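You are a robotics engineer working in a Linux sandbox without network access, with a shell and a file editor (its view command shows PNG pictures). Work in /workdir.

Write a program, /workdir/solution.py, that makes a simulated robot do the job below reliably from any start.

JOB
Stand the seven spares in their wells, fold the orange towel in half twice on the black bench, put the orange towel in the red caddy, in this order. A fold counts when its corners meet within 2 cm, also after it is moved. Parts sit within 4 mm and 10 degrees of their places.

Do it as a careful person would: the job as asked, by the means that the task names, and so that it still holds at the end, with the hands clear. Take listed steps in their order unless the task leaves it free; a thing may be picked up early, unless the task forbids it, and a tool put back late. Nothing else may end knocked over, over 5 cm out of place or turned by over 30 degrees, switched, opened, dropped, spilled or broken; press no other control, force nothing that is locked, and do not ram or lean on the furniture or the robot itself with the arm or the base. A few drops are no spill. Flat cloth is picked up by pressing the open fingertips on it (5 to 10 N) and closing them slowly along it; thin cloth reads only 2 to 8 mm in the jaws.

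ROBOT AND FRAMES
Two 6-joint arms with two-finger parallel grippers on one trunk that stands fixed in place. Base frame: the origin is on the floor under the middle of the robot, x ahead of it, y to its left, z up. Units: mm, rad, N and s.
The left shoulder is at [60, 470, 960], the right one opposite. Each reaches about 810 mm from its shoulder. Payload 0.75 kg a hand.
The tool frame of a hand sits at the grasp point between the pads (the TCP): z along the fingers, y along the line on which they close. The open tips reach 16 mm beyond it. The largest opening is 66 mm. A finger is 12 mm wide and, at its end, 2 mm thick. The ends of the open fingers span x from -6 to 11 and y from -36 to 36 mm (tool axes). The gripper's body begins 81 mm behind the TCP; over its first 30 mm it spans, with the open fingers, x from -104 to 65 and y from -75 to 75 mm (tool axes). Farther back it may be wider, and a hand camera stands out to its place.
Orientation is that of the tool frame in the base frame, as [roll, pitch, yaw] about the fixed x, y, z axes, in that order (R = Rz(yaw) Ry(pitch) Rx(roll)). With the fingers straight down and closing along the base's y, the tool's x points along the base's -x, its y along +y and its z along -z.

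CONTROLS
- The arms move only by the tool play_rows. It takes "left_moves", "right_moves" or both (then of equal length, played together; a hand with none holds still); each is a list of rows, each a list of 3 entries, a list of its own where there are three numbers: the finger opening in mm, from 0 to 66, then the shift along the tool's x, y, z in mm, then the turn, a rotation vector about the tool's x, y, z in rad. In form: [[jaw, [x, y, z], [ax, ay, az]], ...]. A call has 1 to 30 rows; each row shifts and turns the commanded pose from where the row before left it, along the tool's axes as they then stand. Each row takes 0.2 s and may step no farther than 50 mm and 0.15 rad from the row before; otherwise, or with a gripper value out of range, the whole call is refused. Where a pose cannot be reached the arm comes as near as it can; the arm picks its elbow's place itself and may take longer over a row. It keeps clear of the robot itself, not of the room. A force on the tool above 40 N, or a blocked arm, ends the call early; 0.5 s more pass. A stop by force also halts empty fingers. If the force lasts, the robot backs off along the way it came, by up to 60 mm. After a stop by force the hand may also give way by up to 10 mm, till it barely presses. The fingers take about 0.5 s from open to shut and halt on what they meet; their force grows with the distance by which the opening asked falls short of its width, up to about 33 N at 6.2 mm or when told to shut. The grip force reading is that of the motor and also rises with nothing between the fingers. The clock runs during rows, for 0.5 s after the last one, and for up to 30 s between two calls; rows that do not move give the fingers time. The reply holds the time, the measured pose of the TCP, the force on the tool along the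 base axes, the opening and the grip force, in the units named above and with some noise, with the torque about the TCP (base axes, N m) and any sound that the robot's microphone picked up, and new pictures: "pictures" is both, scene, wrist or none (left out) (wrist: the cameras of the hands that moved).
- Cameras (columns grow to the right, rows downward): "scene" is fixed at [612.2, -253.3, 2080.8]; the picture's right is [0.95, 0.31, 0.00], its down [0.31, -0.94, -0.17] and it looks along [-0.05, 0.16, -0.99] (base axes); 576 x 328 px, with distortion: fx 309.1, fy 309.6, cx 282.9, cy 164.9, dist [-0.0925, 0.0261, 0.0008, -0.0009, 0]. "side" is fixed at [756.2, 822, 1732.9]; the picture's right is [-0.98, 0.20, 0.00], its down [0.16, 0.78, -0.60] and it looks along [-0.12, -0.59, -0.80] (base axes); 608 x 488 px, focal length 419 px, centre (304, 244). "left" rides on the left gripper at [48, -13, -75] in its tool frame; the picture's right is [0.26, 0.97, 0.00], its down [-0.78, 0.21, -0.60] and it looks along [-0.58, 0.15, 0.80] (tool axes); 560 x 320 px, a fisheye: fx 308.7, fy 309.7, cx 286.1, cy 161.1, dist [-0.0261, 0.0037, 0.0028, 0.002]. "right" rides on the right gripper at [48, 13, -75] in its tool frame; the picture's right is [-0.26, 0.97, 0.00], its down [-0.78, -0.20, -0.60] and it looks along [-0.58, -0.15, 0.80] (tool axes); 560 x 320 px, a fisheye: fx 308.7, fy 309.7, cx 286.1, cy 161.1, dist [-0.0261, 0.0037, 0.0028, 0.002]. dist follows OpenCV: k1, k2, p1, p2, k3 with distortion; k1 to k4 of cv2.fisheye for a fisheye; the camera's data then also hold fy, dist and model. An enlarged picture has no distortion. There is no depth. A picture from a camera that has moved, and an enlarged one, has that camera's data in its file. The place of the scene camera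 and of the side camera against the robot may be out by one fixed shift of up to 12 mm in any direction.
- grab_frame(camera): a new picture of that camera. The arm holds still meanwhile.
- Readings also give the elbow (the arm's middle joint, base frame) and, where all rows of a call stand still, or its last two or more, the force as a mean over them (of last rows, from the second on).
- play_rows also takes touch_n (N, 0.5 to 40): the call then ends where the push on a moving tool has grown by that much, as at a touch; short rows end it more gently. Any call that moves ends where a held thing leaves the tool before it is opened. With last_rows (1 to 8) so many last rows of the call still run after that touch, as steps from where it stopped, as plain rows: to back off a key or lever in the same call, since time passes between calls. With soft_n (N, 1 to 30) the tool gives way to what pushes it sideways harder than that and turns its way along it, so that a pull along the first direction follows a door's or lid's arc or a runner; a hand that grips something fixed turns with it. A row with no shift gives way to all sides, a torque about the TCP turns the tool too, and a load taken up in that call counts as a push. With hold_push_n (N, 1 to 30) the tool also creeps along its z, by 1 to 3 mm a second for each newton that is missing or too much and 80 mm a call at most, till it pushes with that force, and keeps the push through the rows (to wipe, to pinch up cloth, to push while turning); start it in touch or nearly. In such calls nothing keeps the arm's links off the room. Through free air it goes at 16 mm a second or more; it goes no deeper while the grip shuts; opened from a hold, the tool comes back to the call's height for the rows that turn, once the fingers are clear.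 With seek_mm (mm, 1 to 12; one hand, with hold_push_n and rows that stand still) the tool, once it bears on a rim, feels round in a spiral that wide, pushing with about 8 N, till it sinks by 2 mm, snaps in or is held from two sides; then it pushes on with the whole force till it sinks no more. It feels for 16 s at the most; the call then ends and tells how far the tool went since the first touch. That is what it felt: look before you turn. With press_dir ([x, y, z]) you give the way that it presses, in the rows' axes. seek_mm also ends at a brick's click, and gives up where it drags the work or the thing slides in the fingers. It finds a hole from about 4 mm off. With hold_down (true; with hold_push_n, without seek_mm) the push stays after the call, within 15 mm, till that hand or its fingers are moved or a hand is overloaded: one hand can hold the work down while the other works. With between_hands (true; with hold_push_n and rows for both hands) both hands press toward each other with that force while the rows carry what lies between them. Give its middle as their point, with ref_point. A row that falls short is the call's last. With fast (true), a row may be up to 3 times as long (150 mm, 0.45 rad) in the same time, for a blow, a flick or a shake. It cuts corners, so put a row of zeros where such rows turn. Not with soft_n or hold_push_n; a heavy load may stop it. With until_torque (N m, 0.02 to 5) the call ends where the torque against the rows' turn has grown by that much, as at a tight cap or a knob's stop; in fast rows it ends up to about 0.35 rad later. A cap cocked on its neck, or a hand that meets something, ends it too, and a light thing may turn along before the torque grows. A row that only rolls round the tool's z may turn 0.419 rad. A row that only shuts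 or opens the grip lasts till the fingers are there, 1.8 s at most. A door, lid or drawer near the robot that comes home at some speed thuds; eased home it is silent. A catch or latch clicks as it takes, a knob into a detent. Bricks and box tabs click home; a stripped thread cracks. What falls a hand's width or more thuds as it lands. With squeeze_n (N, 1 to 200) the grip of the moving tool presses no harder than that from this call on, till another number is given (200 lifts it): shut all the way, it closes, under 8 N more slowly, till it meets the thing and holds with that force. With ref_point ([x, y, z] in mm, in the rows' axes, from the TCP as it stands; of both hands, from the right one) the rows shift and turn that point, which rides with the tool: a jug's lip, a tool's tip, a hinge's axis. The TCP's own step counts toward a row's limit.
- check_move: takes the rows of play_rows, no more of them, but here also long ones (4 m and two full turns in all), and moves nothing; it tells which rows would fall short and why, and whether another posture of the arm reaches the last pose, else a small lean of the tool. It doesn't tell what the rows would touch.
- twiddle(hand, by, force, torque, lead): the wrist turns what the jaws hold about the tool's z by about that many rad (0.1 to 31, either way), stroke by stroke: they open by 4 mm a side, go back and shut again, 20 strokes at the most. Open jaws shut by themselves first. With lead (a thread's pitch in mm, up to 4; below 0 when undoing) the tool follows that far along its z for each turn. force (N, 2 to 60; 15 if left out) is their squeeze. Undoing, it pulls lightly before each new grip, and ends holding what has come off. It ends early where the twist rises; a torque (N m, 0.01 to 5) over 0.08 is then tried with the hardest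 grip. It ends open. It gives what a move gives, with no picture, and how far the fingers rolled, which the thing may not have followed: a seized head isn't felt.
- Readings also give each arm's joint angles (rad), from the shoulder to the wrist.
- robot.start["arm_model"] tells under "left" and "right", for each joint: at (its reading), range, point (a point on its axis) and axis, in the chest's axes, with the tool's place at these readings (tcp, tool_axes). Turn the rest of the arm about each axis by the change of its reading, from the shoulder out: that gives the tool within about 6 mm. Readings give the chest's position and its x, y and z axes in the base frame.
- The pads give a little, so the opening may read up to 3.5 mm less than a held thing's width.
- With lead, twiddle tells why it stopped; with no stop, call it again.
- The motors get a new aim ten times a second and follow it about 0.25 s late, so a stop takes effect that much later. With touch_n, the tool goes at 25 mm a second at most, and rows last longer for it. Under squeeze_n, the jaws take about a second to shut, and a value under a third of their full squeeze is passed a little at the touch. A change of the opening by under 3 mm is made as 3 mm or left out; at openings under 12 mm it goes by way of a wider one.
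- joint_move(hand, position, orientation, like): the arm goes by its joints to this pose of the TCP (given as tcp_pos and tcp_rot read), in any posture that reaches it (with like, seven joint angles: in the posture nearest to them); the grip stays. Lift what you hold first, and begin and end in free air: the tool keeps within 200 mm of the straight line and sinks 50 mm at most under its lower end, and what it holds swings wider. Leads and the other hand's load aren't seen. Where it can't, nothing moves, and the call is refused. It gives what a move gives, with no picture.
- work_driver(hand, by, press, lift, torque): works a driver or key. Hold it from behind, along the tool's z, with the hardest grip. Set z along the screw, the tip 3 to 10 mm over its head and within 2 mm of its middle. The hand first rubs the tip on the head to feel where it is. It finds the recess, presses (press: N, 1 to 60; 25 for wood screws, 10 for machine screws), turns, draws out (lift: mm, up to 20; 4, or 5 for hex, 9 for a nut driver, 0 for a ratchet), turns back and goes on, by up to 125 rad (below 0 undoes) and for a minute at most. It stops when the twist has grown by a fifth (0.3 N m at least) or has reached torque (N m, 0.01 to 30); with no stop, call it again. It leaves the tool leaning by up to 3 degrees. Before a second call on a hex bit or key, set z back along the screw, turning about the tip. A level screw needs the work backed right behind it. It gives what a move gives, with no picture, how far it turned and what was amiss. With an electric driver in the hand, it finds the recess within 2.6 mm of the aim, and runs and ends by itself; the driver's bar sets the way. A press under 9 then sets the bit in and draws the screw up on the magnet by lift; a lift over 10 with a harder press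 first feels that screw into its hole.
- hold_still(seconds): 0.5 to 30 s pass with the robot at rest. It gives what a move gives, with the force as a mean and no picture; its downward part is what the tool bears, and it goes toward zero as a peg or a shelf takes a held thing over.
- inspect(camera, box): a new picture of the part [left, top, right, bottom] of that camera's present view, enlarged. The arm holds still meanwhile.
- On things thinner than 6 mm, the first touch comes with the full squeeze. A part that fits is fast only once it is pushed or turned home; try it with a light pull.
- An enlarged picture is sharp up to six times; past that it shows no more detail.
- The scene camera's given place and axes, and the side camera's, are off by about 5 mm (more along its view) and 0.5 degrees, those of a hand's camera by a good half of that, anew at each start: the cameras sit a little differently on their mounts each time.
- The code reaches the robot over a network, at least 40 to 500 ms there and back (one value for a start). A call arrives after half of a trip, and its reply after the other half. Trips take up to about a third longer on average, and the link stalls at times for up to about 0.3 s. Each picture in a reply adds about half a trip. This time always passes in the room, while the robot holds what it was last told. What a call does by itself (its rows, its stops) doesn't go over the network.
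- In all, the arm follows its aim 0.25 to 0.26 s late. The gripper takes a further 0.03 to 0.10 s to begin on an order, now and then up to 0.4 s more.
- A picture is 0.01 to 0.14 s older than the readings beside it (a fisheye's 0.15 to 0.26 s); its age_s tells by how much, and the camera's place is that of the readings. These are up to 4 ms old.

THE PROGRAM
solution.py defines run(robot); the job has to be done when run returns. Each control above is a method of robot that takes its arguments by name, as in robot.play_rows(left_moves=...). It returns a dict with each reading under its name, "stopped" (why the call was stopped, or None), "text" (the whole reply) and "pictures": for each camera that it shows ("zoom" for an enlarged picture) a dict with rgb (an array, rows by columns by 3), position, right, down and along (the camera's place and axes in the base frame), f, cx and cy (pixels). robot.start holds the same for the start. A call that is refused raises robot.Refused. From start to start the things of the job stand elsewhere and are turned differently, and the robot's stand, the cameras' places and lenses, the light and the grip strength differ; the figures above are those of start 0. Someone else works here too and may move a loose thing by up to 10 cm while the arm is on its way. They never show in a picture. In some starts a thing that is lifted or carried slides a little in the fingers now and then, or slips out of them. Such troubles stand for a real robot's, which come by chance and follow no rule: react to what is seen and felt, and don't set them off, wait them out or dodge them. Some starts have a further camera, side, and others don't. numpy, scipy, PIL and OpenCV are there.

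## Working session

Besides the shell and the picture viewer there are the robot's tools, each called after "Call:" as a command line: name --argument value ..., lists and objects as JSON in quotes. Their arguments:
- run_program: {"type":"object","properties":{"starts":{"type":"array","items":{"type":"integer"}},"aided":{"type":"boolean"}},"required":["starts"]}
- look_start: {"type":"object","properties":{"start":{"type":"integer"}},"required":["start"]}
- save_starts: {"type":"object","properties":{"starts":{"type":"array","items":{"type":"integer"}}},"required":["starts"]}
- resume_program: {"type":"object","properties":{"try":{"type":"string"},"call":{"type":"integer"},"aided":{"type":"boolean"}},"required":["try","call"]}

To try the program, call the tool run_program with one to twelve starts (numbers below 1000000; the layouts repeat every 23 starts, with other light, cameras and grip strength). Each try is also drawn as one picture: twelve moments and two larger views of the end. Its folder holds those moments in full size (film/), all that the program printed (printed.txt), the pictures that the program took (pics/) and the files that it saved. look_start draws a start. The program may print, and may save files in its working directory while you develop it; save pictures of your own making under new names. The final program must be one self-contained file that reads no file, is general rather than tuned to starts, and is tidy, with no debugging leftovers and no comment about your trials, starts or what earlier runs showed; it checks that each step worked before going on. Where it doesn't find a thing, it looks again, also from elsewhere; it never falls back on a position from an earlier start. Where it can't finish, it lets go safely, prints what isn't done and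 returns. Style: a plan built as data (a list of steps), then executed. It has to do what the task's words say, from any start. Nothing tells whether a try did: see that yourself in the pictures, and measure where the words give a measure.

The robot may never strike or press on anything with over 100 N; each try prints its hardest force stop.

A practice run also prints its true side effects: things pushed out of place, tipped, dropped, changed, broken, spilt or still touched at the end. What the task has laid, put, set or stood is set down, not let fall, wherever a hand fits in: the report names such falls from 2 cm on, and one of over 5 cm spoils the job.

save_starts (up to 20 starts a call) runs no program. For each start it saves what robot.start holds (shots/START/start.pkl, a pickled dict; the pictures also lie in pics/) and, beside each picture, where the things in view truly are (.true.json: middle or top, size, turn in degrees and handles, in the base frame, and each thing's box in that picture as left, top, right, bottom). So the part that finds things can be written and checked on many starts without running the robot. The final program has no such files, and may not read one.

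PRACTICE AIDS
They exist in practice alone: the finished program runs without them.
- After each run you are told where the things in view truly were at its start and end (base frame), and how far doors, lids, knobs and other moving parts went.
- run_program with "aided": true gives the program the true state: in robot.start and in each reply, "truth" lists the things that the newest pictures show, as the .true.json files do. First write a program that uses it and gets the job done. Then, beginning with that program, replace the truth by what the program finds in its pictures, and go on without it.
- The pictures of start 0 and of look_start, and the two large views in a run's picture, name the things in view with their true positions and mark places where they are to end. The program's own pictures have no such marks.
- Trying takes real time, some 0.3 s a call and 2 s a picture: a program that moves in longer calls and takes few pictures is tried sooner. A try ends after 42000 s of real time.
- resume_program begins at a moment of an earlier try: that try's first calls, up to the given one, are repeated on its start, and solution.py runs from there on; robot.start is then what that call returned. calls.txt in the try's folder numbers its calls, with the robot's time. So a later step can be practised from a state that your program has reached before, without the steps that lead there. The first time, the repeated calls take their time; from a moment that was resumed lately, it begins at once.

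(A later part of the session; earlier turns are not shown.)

Call:
run_program --starts '[312,313,314,315,316,317,318,319,320,321,322,323]'

```text
start 312: the program ran to its end; ended at 1191 s after 648 calls; force stops 0; side effects: none; picture: runs/125_start312/film.png
truly, at the start (base frame, mm): grease pot middle [488.0, 455.0, 763.0], turned 32.0 degrees; small descaler bottle middle [412.0, 583.0, 781.0], turned 100.0 degrees; yellow thermostat carton middle [469.0, 321.0, 774.0], turned -99.0 degrees; drain valve middle [610.0, 460.0, 767.0], turned -4.0 degrees; anode rod middle [392.0, 468.0, 788.0], turned -104.0 degrees; sealant stick middle [548.0, 486.0, 775.0], turned -2.0 degrees; blue lamp carton middle [270.0, 334.0, 767.0], turned 144.0 degrees; orange towel middle [499.0, 82.0, 744.0], its own corners [[385.0, -126.0, 742.0], [637.0, -108.0, 744.0], [608.0, 289.0, 742.0], [364.0, 272.0, 742.0]], 96% lying open; black bench top [616.0, 57.0, 739.0], turned -85.0 degrees; red caddy top [515.0, -349.0, 743.0], turned -85.0 degrees; red caddy middle [512.0, -313.0, 754.0], turned -85.0 degrees
truly, at the end (base frame, mm): grease pot middle [642.0, -192.0, 767.0], turned -114.0 degrees; small descaler bottle middle [589.0, -195.0, 785.0], turned 43.0 degrees; yellow thermostat carton middle [542.0, -200.0, 778.0], turned -85.0 degrees; drain valve middle [495.0, -203.0, 771.0], turned -42.0 degrees; anode rod middle [450.0, -207.0, 792.0], turned -130.0 degrees; sealant stick middle [407.0, -210.0, 779.0], turned -58.0 degrees; blue lamp carton middle [361.0, -213.0, 771.0], turned -175.0 degrees; orange towel middle [514.0, -347.0, 755.0], its own corners [[411.0, -310.0, 752.0], [411.0, -310.0, 746.0], [414.0, -307.0, 764.0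], [401.0, -311.0, 758.0]], 27% lying open; black bench top [616.0, 57.0, 739.0], turned -85.0 degrees; red caddy top [515.0, -349.0, 743.0], turned -85.0 degrees
The job is done.

start 313: the program ran to its end; ended at 1326 s after 872 calls; force stops 0; side effects: none; picture: runs/125_start313/film.png
truly, at the start (base frame, mm): grease pot middle [398.0, 328.0, 758.0], turned 32.0 degrees; small descaler bottle middle [536.0, 499.0, 776.0], turned 172.0 degrees; yellow thermostat carton middle [472.0, 599.0, 769.0], turned 177.0 degrees; drain valve middle [461.0, 368.0, 762.0], turned 48.0 degrees; anode rod middle [294.0, 340.0, 782.0], turned -89.0 degrees; sealant stick middle [619.0, 225.0, 770.0], turned 8.0 degrees; blue lamp carton middle [447.0, 537.0, 761.0], turned 163.0 degrees; orange towel middle [422.0, 102.0, 738.0], its own corners [[328.0, -115.0, 737.0], [577.0, -74.0, 739.0], [511.0, 318.0, 737.0], [270.0, 279.0, 737.0]], 96% lying open; black bench top [619.0, 60.0, 734.0], turned -83.0 degrees; red caddy top [530.0, -349.0, 738.0], turned -83.0 degrees; red caddy middle [526.0, -313.0, 749.0], turned -83.0 degrees
truly, at the end (base frame, mm): grease pot middle [651.0, -186.0, 762.0], turned -32.0 degrees; small descaler bottle middle [599.0, -193.0, 780.0], turned 73.0 degrees; yellow thermostat carton middle [552.0, -198.0, 773.0], turned 96.0 degrees; drain valve middle [504.0, -202.0, 766.0], turned -143.0 degrees; anode rod middle [461.0, -208.0, 786.0], turned -141.0 degrees; sealant stick middle [417.0, -212.0, 774.0], turned -29.0 degrees; blue lamp carton middle [373.0, -217.0, 765.0], turned 97.0 degrees; orange towel middle [524.0, -349.0, 749.0], its own corners [[424.0, -299.0, 746.0], [431.0, -301.0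, 740.0], [430.0, -301.0, 758.0], [416.0, -305.0, 753.0]], 26% lying open; black bench top [619.0, 60.0, 734.0], turned -83.0 degrees; red caddy top [530.0, -349.0, 738.0], turned -83.0 degrees
While trying to stand the drain valve in its well: the drain valve didn't go into its well
The job is done.

start 314: the program ran to its end; ended at 1233 s after 644 calls; force stops 0; side effects: none; picture: runs/125_start314/film.png
truly, at the start (base frame, mm): grease pot middle [548.0, 589.0, 761.0], turned -31.0 degrees; small descaler bottle middle [595.0, 360.0, 779.0], turned -78.0 degrees; yellow thermostat carton middle [412.0, 525.0, 772.0], turned 11.0 degrees; drain valve middle [259.0, 412.0, 765.0], turned 122.0 degrees; anode rod middle [277.0, 485.0, 786.0], turned -101.0 degrees; sealant stick middle [393.0, 339.0, 773.0], turned 38.0 degrees; blue lamp carton middle [329.0, 410.0, 765.0], turned 105.0 degrees; orange towel middle [441.0, 66.0, 742.0], its own corners [[328.0, -143.0, 740.0], [580.0, -123.0, 742.0], [548.0, 273.0, 740.0], [304.0, 255.0, 740.0]], 95% lying open; black bench top [549.0, 47.0, 737.0], turned -86.0 degrees; red caddy top [439.0, -356.0, 741.0], turned -86.0 degrees; red caddy middle [437.0, -320.0, 752.0], turned -86.0 degrees
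truly, at the end (base frame, mm): grease pot middle [568.0, -200.0, 765.0], turned -134.0 degrees; small descaler bottle middle [514.0, -204.0, 783.0], turned -149.0 degrees; yellow thermostat carton middle [467.0, -208.0, 776.0], turned -87.0 degrees; drain valve middle [421.0, -210.0, 769.0], turned 65.0 degrees; anode rod middle [374.0, -212.0, 790.0], turned 173.0 degrees; sealant stick middle [332.0, -217.0, 777.0], turned -34.0 degrees; blue lamp carton middle [288.0, -220.0, 769.0], turned -87.0 degrees; orange towel middle [433.0, -351.0, 753.0], its own corners [[332.0, -316.0, 750.0], [329.0, -315.0, 744.0], [333.0, -312.0, 761.0], [317.0, -318.0, 757.0]], 27% lying open; black bench top [549.0, 47.0, 737.0], turned -86.0 degrees; red caddy top [439.0, -356.0, 741.0], turned -86.0 degrees; red caddy middle [437.0, -320.0, 752.0], turned -86.0 degrees
The job is done.

start 315: the program ran to its end; ended at 1008 s after 616 calls; force stops 0; side effects: none; picture: runs/125_start315/film.png
truly, at the start (base frame, mm): grease pot middle [525.0, 412.0, 774.0], turned 21.0 degrees; small descaler bottle middle [476.0, 337.0, 792.0], turned 155.0 degrees; yellow thermostat carton middle [586.0, 277.0, 785.0], turned 13.0 degrees; drain valve middle [336.0, 286.0, 778.0], turned -19.0 degrees; anode rod middle [385.0, 355.0, 798.0], turned -59.0 degrees; sealant stick middle [492.0, 263.0, 786.0], turned -97.0 degrees; blue lamp carton middle [386.0, 251.0, 777.0], turned -53.0 degrees; orange towel middle [482.0, -49.0, 755.0], its own corners [[363.0, -254.0, 753.0], [616.0, -241.0, 755.0], [596.0, 156.0, 753.0], [352.0, 145.0, 753.0]], 97% lying open; black bench top [612.0, -85.0, 750.0], turned -94.0 degrees; red caddy top [450.0,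 -470.0, 754.0], turned -94.0 degrees; red caddy middle [452.0, -434.0, 765.0], turned -94.0 degrees
truly, at the end (base frame, mm): grease pot middle [599.0, -333.0, 778.0], turned -43.0 degrees; small descaler bottle middle [545.0, -330.0, 796.0], turned 145.0 degrees; yellow thermostat carton middle [498.0, -327.0, 789.0], turned 88.0 degrees; drain valve middle [452.0, -323.0, 782.0], turned -76.0 degrees; anode rod middle [407.0, -321.0, 802.0], turned -168.0 degrees; sealant stick middle [364.0, -318.0, 790.0], turned -173.0 degrees; blue lamp carton middle [320.0, -315.0, 781.0], turned -94.0 degrees; orange towel middle [448.0, -470.0, 766.0], its own corners [[354.0, -415.0, 762.0], [353.0, -415.0, 757.0], [356.0, -422.0, 776.0], [339.0, -419.0, 770.0]], 27% lying open; black bench top [612.0, -85.0, 750.0], turned -94.0 degrees; red caddy top [450.0, -470.0, 754.0], turned -94.0 degrees
The job is done.

start 316: the program ran to its end; ended at 1036 s after 648 calls; force stops 0; side effects: none; picture: runs/125_start316/film.png
truly, at the start (base frame, mm): grease pot middle [552.0, 302.0, 757.0], turned -140.0 degrees; small descaler bottle middle [655.0, 334.0, 775.0], turned 134.0 degrees; yellow thermostat carton middle [291.0, 328.0, 768.0], turned 167.0 degrees; drain valve middle [283.0, 494.0, 761.0], turned -38.0 degrees; anode rod middle [439.0, 411.0, 781.0], turned -90.0 degrees; sealant stick middle [350.0, 363.0, 769.0], turned -79.0 degrees; blue lamp carton middle [420.0, 305.0, 760.0], turned 10.0 degrees; orange towel middle [441.0, 38.0, 737.0], its own corners [[326.0, -169.0, 736.0], [578.0, -152.0, 738.0], [550.0, 245.0, 736.0], [307.0, 229.0, 736.0]], 97% lying open; black bench top [592.0, 19.0, 733.0], turned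 -89.0 degrees; red caddy top [463.0, -379.0, 737.0], turned -89.0 degrees; red caddy middle [462.0, -343.0, 748.0], turned -89.0 degrees
truly, at the end (base frame, mm): grease pot middle [600.0, -231.0, 761.0], turned 133.0 degrees; small descaler bottle middle [547.0, -231.0, 779.0], turned 59.0 degrees; yellow thermostat carton middle [498.0, -233.0, 772.0], turned 91.0 degrees; drain valve middle [451.0, -232.0, 765.0], turned -120.0 degrees; anode rod middle [407.0, -233.0, 785.0], turned -150.0 degrees; sealant stick middle [364.0, -234.0, 773.0], turned -108.0 degrees; blue lamp carton middle [320.0, -235.0, 764.0], turned -88.0 degrees; orange towel middle [461.0, -381.0, 748.0], its own corners [[360.0, -336.0, 745.0], [357.0, -337.0, 740.0], [368.0, -332.0, 758.0], [357.0, -337.0, 752.0]], 27% lying open; black bench top [592.0, 19.0, 733.0], turned -89.0 degrees; red caddy top [463.0, -379.0, 737.0], turned -89.0 degrees
The job is done.

start 317: the program ran to its end; ended at 1117 s after 653 calls; force stops 0; side effects: none; picture: runs/125_start317/film.png
truly, at the start (base frame, mm): grease pot middle [275.0, 309.0, 764.0], turned 30.0 degrees; small descaler bottle middle [410.0, 282.0, 782.0], turned -123.0 degrees; yellow thermostat carton middle [614.0, 379.0, 775.0], turned 113.0 degrees; drain valve middle [499.0, 349.0, 768.0], turned 36.0 degrees; anode rod middle [373.0, 412.0, 788.0], turned -57.0 degrees; sealant stick middle [589.0, 476.0, 776.0], turned -57.0 degrees; blue lamp carton middle [559.0, 413.0, 767.0], turned -156.0 degrees; orange towel middle [461.0, 39.0, 745.0], its own corners [[296.0, -131.0, 743.0], [544.0, -180.0, 745.0], [621.0, 210.0, 743.0], [381.0, 258.0, 743.0]], 97% lying open; black bench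 top [568.0, -21.0, 740.0], turned -94.0 degrees; red caddy top [407.0, -407.0, 744.0], turned -94.0 degrees; red caddy middle [409.0, -371.0, 755.0], turned -94.0 degrees
truly, at the end (base frame, mm): grease pot middle [556.0, -269.0, 768.0], turned -4.0 degrees; small descaler bottle middle [503.0, -266.0, 786.0], turned 172.0 degrees; yellow thermostat carton middle [454.0, -264.0, 779.0], turned 87.0 degrees; drain valve middle [409.0, -260.0, 772.0], turned -36.0 degrees; anode rod middle [364.0, -257.0, 792.0], turned -119.0 degrees; sealant stick middle [321.0, -254.0, 780.0], turned -153.0 degrees; blue lamp carton middle [277.0, -250.0, 771.0], turned 86.0 degrees; orange towel middle [404.0, -404.0, 756.0], its own corners [[314.0, -346.0, 752.0], [313.0, -347.0, 747.0], [313.0, -345.0, 764.0], [296.0, -348.0, 761.0]], 27% lying open; black bench top [568.0, -21.0, 740.0], turned -94.0 degrees; red caddy top [407.0, -407.0, 744.0], turned -94.0 degrees; red caddy middle [409.0, -371.0, 755.0], turned -94.0 degrees
While trying to fold the towel in half along its length: the towel isn't where it was seen
The job is done.

start 318: the program ran to its end; ended at 1377 s after 880 calls; force stops 0; side effects: none; picture: runs/125_start318/film.png
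truly, at the start (base frame, mm): grease pot middle [622.0, 350.0, 764.0], turned 98.0 degrees; small descaler bottle middle [346.0, 362.0, 782.0], turned 58.0 degrees; yellow thermostat carton middle [492.0, 305.0, 775.0], turned -144.0 degrees; drain valve middle [408.0, 294.0, 768.0], turned -60.0 degrees; anode rod middle [404.0, 416.0, 788.0], turned -100.0 degrees; sealant stick middle [730.0, 275.0, 776.0], turned 158.0 degrees; blue lamp carton middle [509.0, 367.0, 767.0], turned -144.0 degrees; orange towel middle [454.0, 7.0, 744.0], its own corners [[295.0, -169.0, 743.0], [544.0, -209.0, 745.0], [607.0, 184.0, 743.0], [366.0, 223.0, 743.0]], 97% lying open; black bench top [608.0, -71.0, 740.0], turned -95.0 degrees; red caddy top [441.0, -454.0, 744.0], turned -95.0 degrees
truly, at the end (base frame, mm): grease pot middle [590.0, -319.0, 768.0], turned 18.0 degrees; small descaler bottle middle [537.0, -313.0, 786.0], turned -53.0 degrees; yellow thermostat carton middle [492.0, -310.0, 779.0], turned 85.0 degrees; drain valve middle [443.0, -307.0, 772.0], turned -125.0 degrees; anode rod middle [399.0, -304.0, 792.0], turned -178.0 degrees; sealant stick middle [356.0, -300.0, 780.0], turned 104.0 degrees; blue lamp carton middle [311.0, -295.0, 771.0], turned 176.0 degrees; orange towel middle [443.0, -451.0, 755.0], its own corners [[347.0, -395.0, 752.0], [348.0, -398.0, 746.0], [350.0, -394.0, 764.0], [338.0, -394.0, 758.0]], 27% lying open; black bench top [608.0, -71.0, 740.0], turned -95.0 degrees; red caddy top [441.0, -454.0, 744.0], turned -95.0 degrees
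While trying to stand the descaler bottle in its well: the left hand lost its hold
While trying to stand the descaler bottle in its well: the right hand lost its hold
While trying to stand the descaler bottle in its well: the right hand lost its hold
While trying to stand the descaler bottle in its well: the right hand lost its hold
While trying to stand the descaler bottle in its well: the right hand lost its hold
While trying to stand the descaler bottle in its well: the right hand lost its hold
The job is done.

start 319: the program ran to its end; ended at 1024 s after 583 calls; force stops 0; side effects: none; picture: runs/125_start319/film.png
truly, at the start (base frame, mm): grease pot middle [174.0, 768.0, 771.0], turned 134.0 degrees; small descaler bottle middle [496.0, 524.0, 768.0], turned -125.0 degrees; yellow thermostat carton middle [438.0, 799.0, 782.0], turned 130.0 degrees; drain valve middle [264.0, 616.0, 762.0], turned -61.0 degrees; anode rod middle [121.0, 651.0, 795.0], turned -59.0 degrees; sealant stick middle [-4.0, 658.0, 783.0], turned -68.0 degrees; blue lamp carton middle [363.0, 843.0, 774.0], turned 133.0 degrees; orange towel middle [403.0, 452.0, 751.0], its own corners [[461.0, 223.0, 750.0], [633.0, 408.0, 752.0], [341.0, 678.0, 750.0], [175.0, 499.0, 750.0]], 97% lying open; black bench top [533.0, 503.0, 747.0], turned -47.0 degrees; red caddy top [704.0, 121.0, 751.0], turned -47.0 degrees; red caddy middle [680.0, 147.0, 762.0], turned -47.0 degrees
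truly, at the end (base frame, mm): grease pot middle [706.0, 323.0, 775.0], turned 11.0 degrees; small descaler bottle middle [664.0, 287.0, 793.0], turned 63.0 degrees; yellow thermostat carton middle [629.0, 254.0, 786.0], turned 132.0 degrees; drain valve middle [594.0, 224.0, 779.0], turned -154.0 degrees; anode rod middle [561.0, 195.0, 799.0], turned -136.0 degrees; sealant stick middle [529.0, 166.0, 787.0], turned -162.0 degrees; blue lamp carton middle [495.0, 137.0, 778.0], turned 134.0 degrees; orange towel middle [374.0, 515.0, 760.0], its own corners [[391.0, 403.0, 750.0], [400.0, 412.0, 750.0], [396.0, 411.0, 769.0], [399.0, 403.0, 764.0]], 26% lying open; black bench top [533.0, 503.0, 747.0], turned -47.0 degrees; red caddy top [699.0, 121.0, 751.0], turned -48.0 degrees
While trying to fold the towel in half along its length: the towel doesn't lie flat
While trying to put the towel in the caddy: the towel is out of the left arm's reach
While trying to put the towel in the caddy: the towel is out of the left arm's reach
While trying to put the towel in the caddy: the towel is out of the left arm's reach
While trying to put the towel in the caddy: the towel is out of the left arm's reach
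While trying to put the towel in the caddy: the towel is out of the left arm's reach
While trying to put the towel in the caddy: the towel is out of the left arm's reach
While trying to put the towel in the caddy: the towel is out of the left arm's reach
While trying to put the towel in the caddy: the towel is out of the left arm's reach
While trying to put the towel in the caddy: the towel is out of the left arm's reach
While trying to put the towel in the caddy: the towel is out of the left arm's reach
Stopped: it went wrong 10 times. Not done: put the towel in the caddy; square the towel's corners in the caddy; check that the spares still stand in their wells.

start 320: the program ran to its end; ended at 797 s after 392 calls; force stops 0; side effects: none; picture: runs/125_start320/film.png
truly, at the start (base frame, mm): grease pot middle [592.0, -853.0, 772.0], turned -93.0 degrees; small descaler bottle middle [698.0, -532.0, 790.0], turned -75.0 degrees; yellow thermostat carton middle [566.0, -739.0, 783.0], turned -37.0 degrees; drain valve middle [485.0, -598.0, 776.0], turned -102.0 degrees; anode rod middle [396.0, -545.0, 796.0], turned -165.0 degrees; sealant stick middle [651.0, -728.0, 784.0], turned -132.0 degrees; blue lamp carton middle [400.0, -626.0, 775.0], turned 73.0 degrees; orange towel middle [299.0, -833.0, 753.0], its own corners [[68.0, -889.0, 751.0], [251.0, -1062.0, 753.0], [525.0, -773.0, 751.0], [349.0, -605.0, 751.0]], 97% lying open; black bench top [370.0, -971.0, 748.0], turned -138.0 degrees; red caddy top [-14.0, -1137.0, 752.0], turned -138.0 degrees
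truly, at the end (base frame, mm): grease pot middle [188.0, -1142.0, 776.0], turned -156.0 degrees; small descaler bottle middle [152.0, -1103.0, 794.0], turned -156.0 degrees; yellow thermostat carton middle [120.0, -1068.0, 787.0], turned -138.0 degrees; drain valve middle [89.0, -1033.0, 780.0], turned -168.0 degrees; anode rod middle [58.0, -1000.0, 800.0], turned 132.0 degrees; sealant stick middle [30.0, -967.0, 788.0], turned -179.0 degrees; blue lamp carton middle [0.0, -934.0, 779.0], turned 44.0 degrees; orange towel middle [345.0, -811.0, 757.0], its own corners [[168.0, -923.0, 751.0], [182.0, -920.0, 751.0], [469.0, -656.0, 751.0], [434.0, -644.0, 751.0]], 49% lying open; black bench top [370.0, -971.0, 748.0], turned -138.0 degrees; red caddy top [-14.0, -1137.0, 752.0], turned -138.0 degrees
Stopped: the towel doesn't lie in half. Not done: fold the towel in half across; square the towel's corners; put the towel in the caddy; square the towel's corners in the caddy; check that the spares still stand in their wells.

start 321: the program ran to its end; ended at 1280 s after 630 calls; force stops 0; side effects: none; picture: runs/125_start321/film.png
truly, at the start (base frame, mm): grease pot middle [652.0, 312.0, 768.0], turned -127.0 degrees; small descaler bottle middle [694.0, 390.0, 786.0], turned 124.0 degrees; yellow thermostat carton middle [451.0, 408.0, 779.0], turned -94.0 degrees; drain valve middle [582.0, 460.0, 772.0], turned 62.0 degrees; anode rod middle [539.0, 402.0, 793.0], turned -84.0 degrees; sealant stick middle [496.0, 313.0, 780.0], turned 121.0 degrees; blue lamp carton middle [417.0, 506.0, 772.0], turned -98.0 degrees; orange towel middle [464.0, 3.0, 749.0], its own corners [[330.0, -192.0, 747.0], [583.0, -199.0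, 750.0], [593.0, 199.0, 747.0], [349.0, 206.0, 747.0]], 97% lying open; black bench top [649.0, -23.0, 744.0], turned -89.0 degrees; red caddy top [520.0, -421.0, 748.0], turned -89.0 degrees; rumpled blue t-shirt middle [552.0, 1011.0, 754.0], its own corners (two of the hem, then the upper outer ends) [[691.0, 1245.0, 746.0], [553.0, 1425.0, 747.0], [339.0, 1002.0, 751.0], [709.0, 674.0, 745.0]], the middle of its top edge [364.0, 804.0, 746.0], 53% lying open
truly, at the end (base frame, mm): grease pot middle [657.0, -271.0, 772.0], turned 175.0 degrees; small descaler bottle middle [602.0, -272.0, 790.0], turned 66.0 degrees; yellow thermostat carton middle [557.0, -273.0, 783.0], turned -89.0 degrees; drain valve middle [510.0, -274.0, 776.0], turned 4.0 degrees; anode rod middle [465.0, -274.0, 797.0], turned -139.0 degrees; sealant stick middle [422.0, -274.0, 784.0], turned 67.0 degrees; blue lamp carton middle [378.0, -275.0, 776.0], turned -178.0 degrees; orange towel middle [521.0, -417.0, 760.0], its own corners [[418.0, -373.0, 757.0], [419.0, -375.0, 751.0], [423.0, -370.0, 769.0], [412.0, -372.0, 764.0]], 27% lying open; black bench top [649.0, -23.0, 744.0], turned -89.0 degrees; red caddy top [521.0, -421.0, 748.0], turned -89.0 degrees
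The job is done.

start 322: the program ran to its end; ended at 977 s after 581 calls; force stops 0; side effects: none; picture: runs/125_start322/film.png
truly, at the start (base frame, mm): grease pot middle [616.0, 389.0, 769.0], turned 169.0 degrees; small descaler bottle middle [665.0, 169.0, 787.0], turned -12.0 degrees; yellow thermostat carton middle [484.0, 342.0, 780.0], turned 51.0 degrees; drain valve middle [375.0, 391.0, 773.0], turned 23.0 degrees; anode rod middle [540.0, 325.0, 793.0], turned -77.0 degrees; sealant stick middle [389.0, 493.0, 781.0], turned 89.0 degrees; blue lamp carton middle [492.0, 274.0, 772.0], turned 52.0 degrees; orange towel middle [505.0, 7.0, 749.0], its own corners [[385.0, -198.0, 748.0], [638.0, -187.0, 750.0], [619.0, 211.0, 748.0], [375.0, 200.0, 748.0]], 97% lying open; black bench top [664.0, -25.0, 745.0], turned -92.0 degrees; red caddy top [513.0, -415.0, 749.0], turned -92.0 degrees; red caddy middle [515.0, -379.0, 760.0], turned -92.0 degrees
truly, at the end (base frame, mm): grease pot middle [659.0, -273.0, 773.0], turned 125.0 degrees; small descaler bottle middle [604.0, -272.0, 791.0], turned -80.0 degrees; yellow thermostat carton middle [558.0, -270.0, 784.0], turned -92.0 degrees; drain valve middle [510.0, -267.0, 777.0], turned -86.0 degrees; anode rod middle [466.0, -267.0, 797.0], turned -137.0 degrees; sealant stick middle [422.0, -263.0, 785.0], turned -20.0 degrees; blue lamp carton middle [378.0, -263.0, 776.0], turned -1.0 degrees; orange towel middle [500.0, 6.0, 750.0], its own corners [[409.0, -197.0, 748.0], [621.0, -186.0, 750.0], [600.0, 210.0, 748.0], [384.0, 199.0, 748.0]], 90% lying open; black bench top [664.0, -25.0, 745.0], turned -92.0 degrees; red caddy top [513.0, -415.0, 749.0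], turned -92.0 degrees
While trying to fold the towel in half along its length: the fingers hold the towel off its middle
While trying to fold the towel in half along its length: the towel is out of the right arm's reach
While trying to fold the towel in half along its length: the towel is out of the right arm's reach
While trying to fold the towel in half along its length: the towel is out of the right arm's reach
While trying to fold the towel in half along its length: the towel is out of the right arm's reach
While trying to fold the towel in half along its length: the towel is out of the right arm's reach
While trying to fold the towel in half along its length: the towel is out of the right arm's reach
While trying to fold the towel in half along its length: the towel is out of the right arm's reach
While trying to fold the towel in half along its length: the towel is out of the right arm's reach
While trying to fold the towel in half along its length: the towel is out of the right arm's reach
Stopped: it went wrong 10 times. Not done: fold the towel in half along its length; fold the towel in half across; square the towel's corners; put the towel in the caddy; square the towel's corners in the caddy; check that the spares still stand in their wells.

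start 323: the program ran to its end; ended at 1028 s after 619 calls; force stops 0; side effects: none; picture: runs/125_start323/film.png
truly, at the start (base frame, mm): grease pot middle [610.0, 338.0, 773.0], turned 177.0 degrees; small descaler bottle middle [305.0, 315.0, 791.0], turned -118.0 degrees; yellow thermostat carton middle [424.0, 337.0, 784.0], turned -13.0 degrees; drain valve middle [415.0, 518.0, 777.0], turned 112.0 degrees; anode rod middle [431.0, 416.0, 798.0], turned -47.0 degrees; sealant stick middle [583.0, 497.0, 785.0], turned -133.0 degrees; blue lamp carton middle [466.0, 515.0, 777.0], turned 95.0 degrees; orange towel middle [422.0, 80.0, 754.0], its own corners [[326.0, -136.0, 752.0], [576.0, -98.0, 755.0], [514.0, 295.0, 752.0], [272.0, 259.0, 752.0]], 97% lying open; black bench top [631.0, 43.0, 749.0], turned -85.0 degrees; red caddy top [530.0, -363.0, 753.0], turned -85.0 degrees; red caddy middle [527.0, -327.0, 764.0], turned -85.0 degrees
truly, at the end (base frame, mm): grease pot middle [657.0, -204.0, 777.0], turned 107.0 degrees; small descaler bottle middle [603.0, -211.0, 795.0], turned -171.0 degrees; yellow thermostat carton middle [557.0, -213.0, 788.0], turned -85.0 degrees; drain valve middle [508.0, -219.0, 781.0], turned 27.0 degrees; anode rod middle [465.0, -221.0, 802.0], turned -117.0 degrees; sealant stick middle [422.0, -225.0, 789.0], turned 143.0 degrees; blue lamp carton middle [378.0, -229.0, 781.0], turned 6.0 degrees; orange towel middle [525.0, -354.0, 766.0], its own corners [[423.0, -329.0, 762.0], [422.0, -331.0, 756.0], [422.0, -322.0, 773.0], [406.0, -329.0, 769.0]], 27% lying open; black bench top [631.0, 43.0, 749.0], turned -85.0 degrees; red caddy top [531.0, -363.0, 753.0], turned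 -85.0 degrees
The job is done.
```

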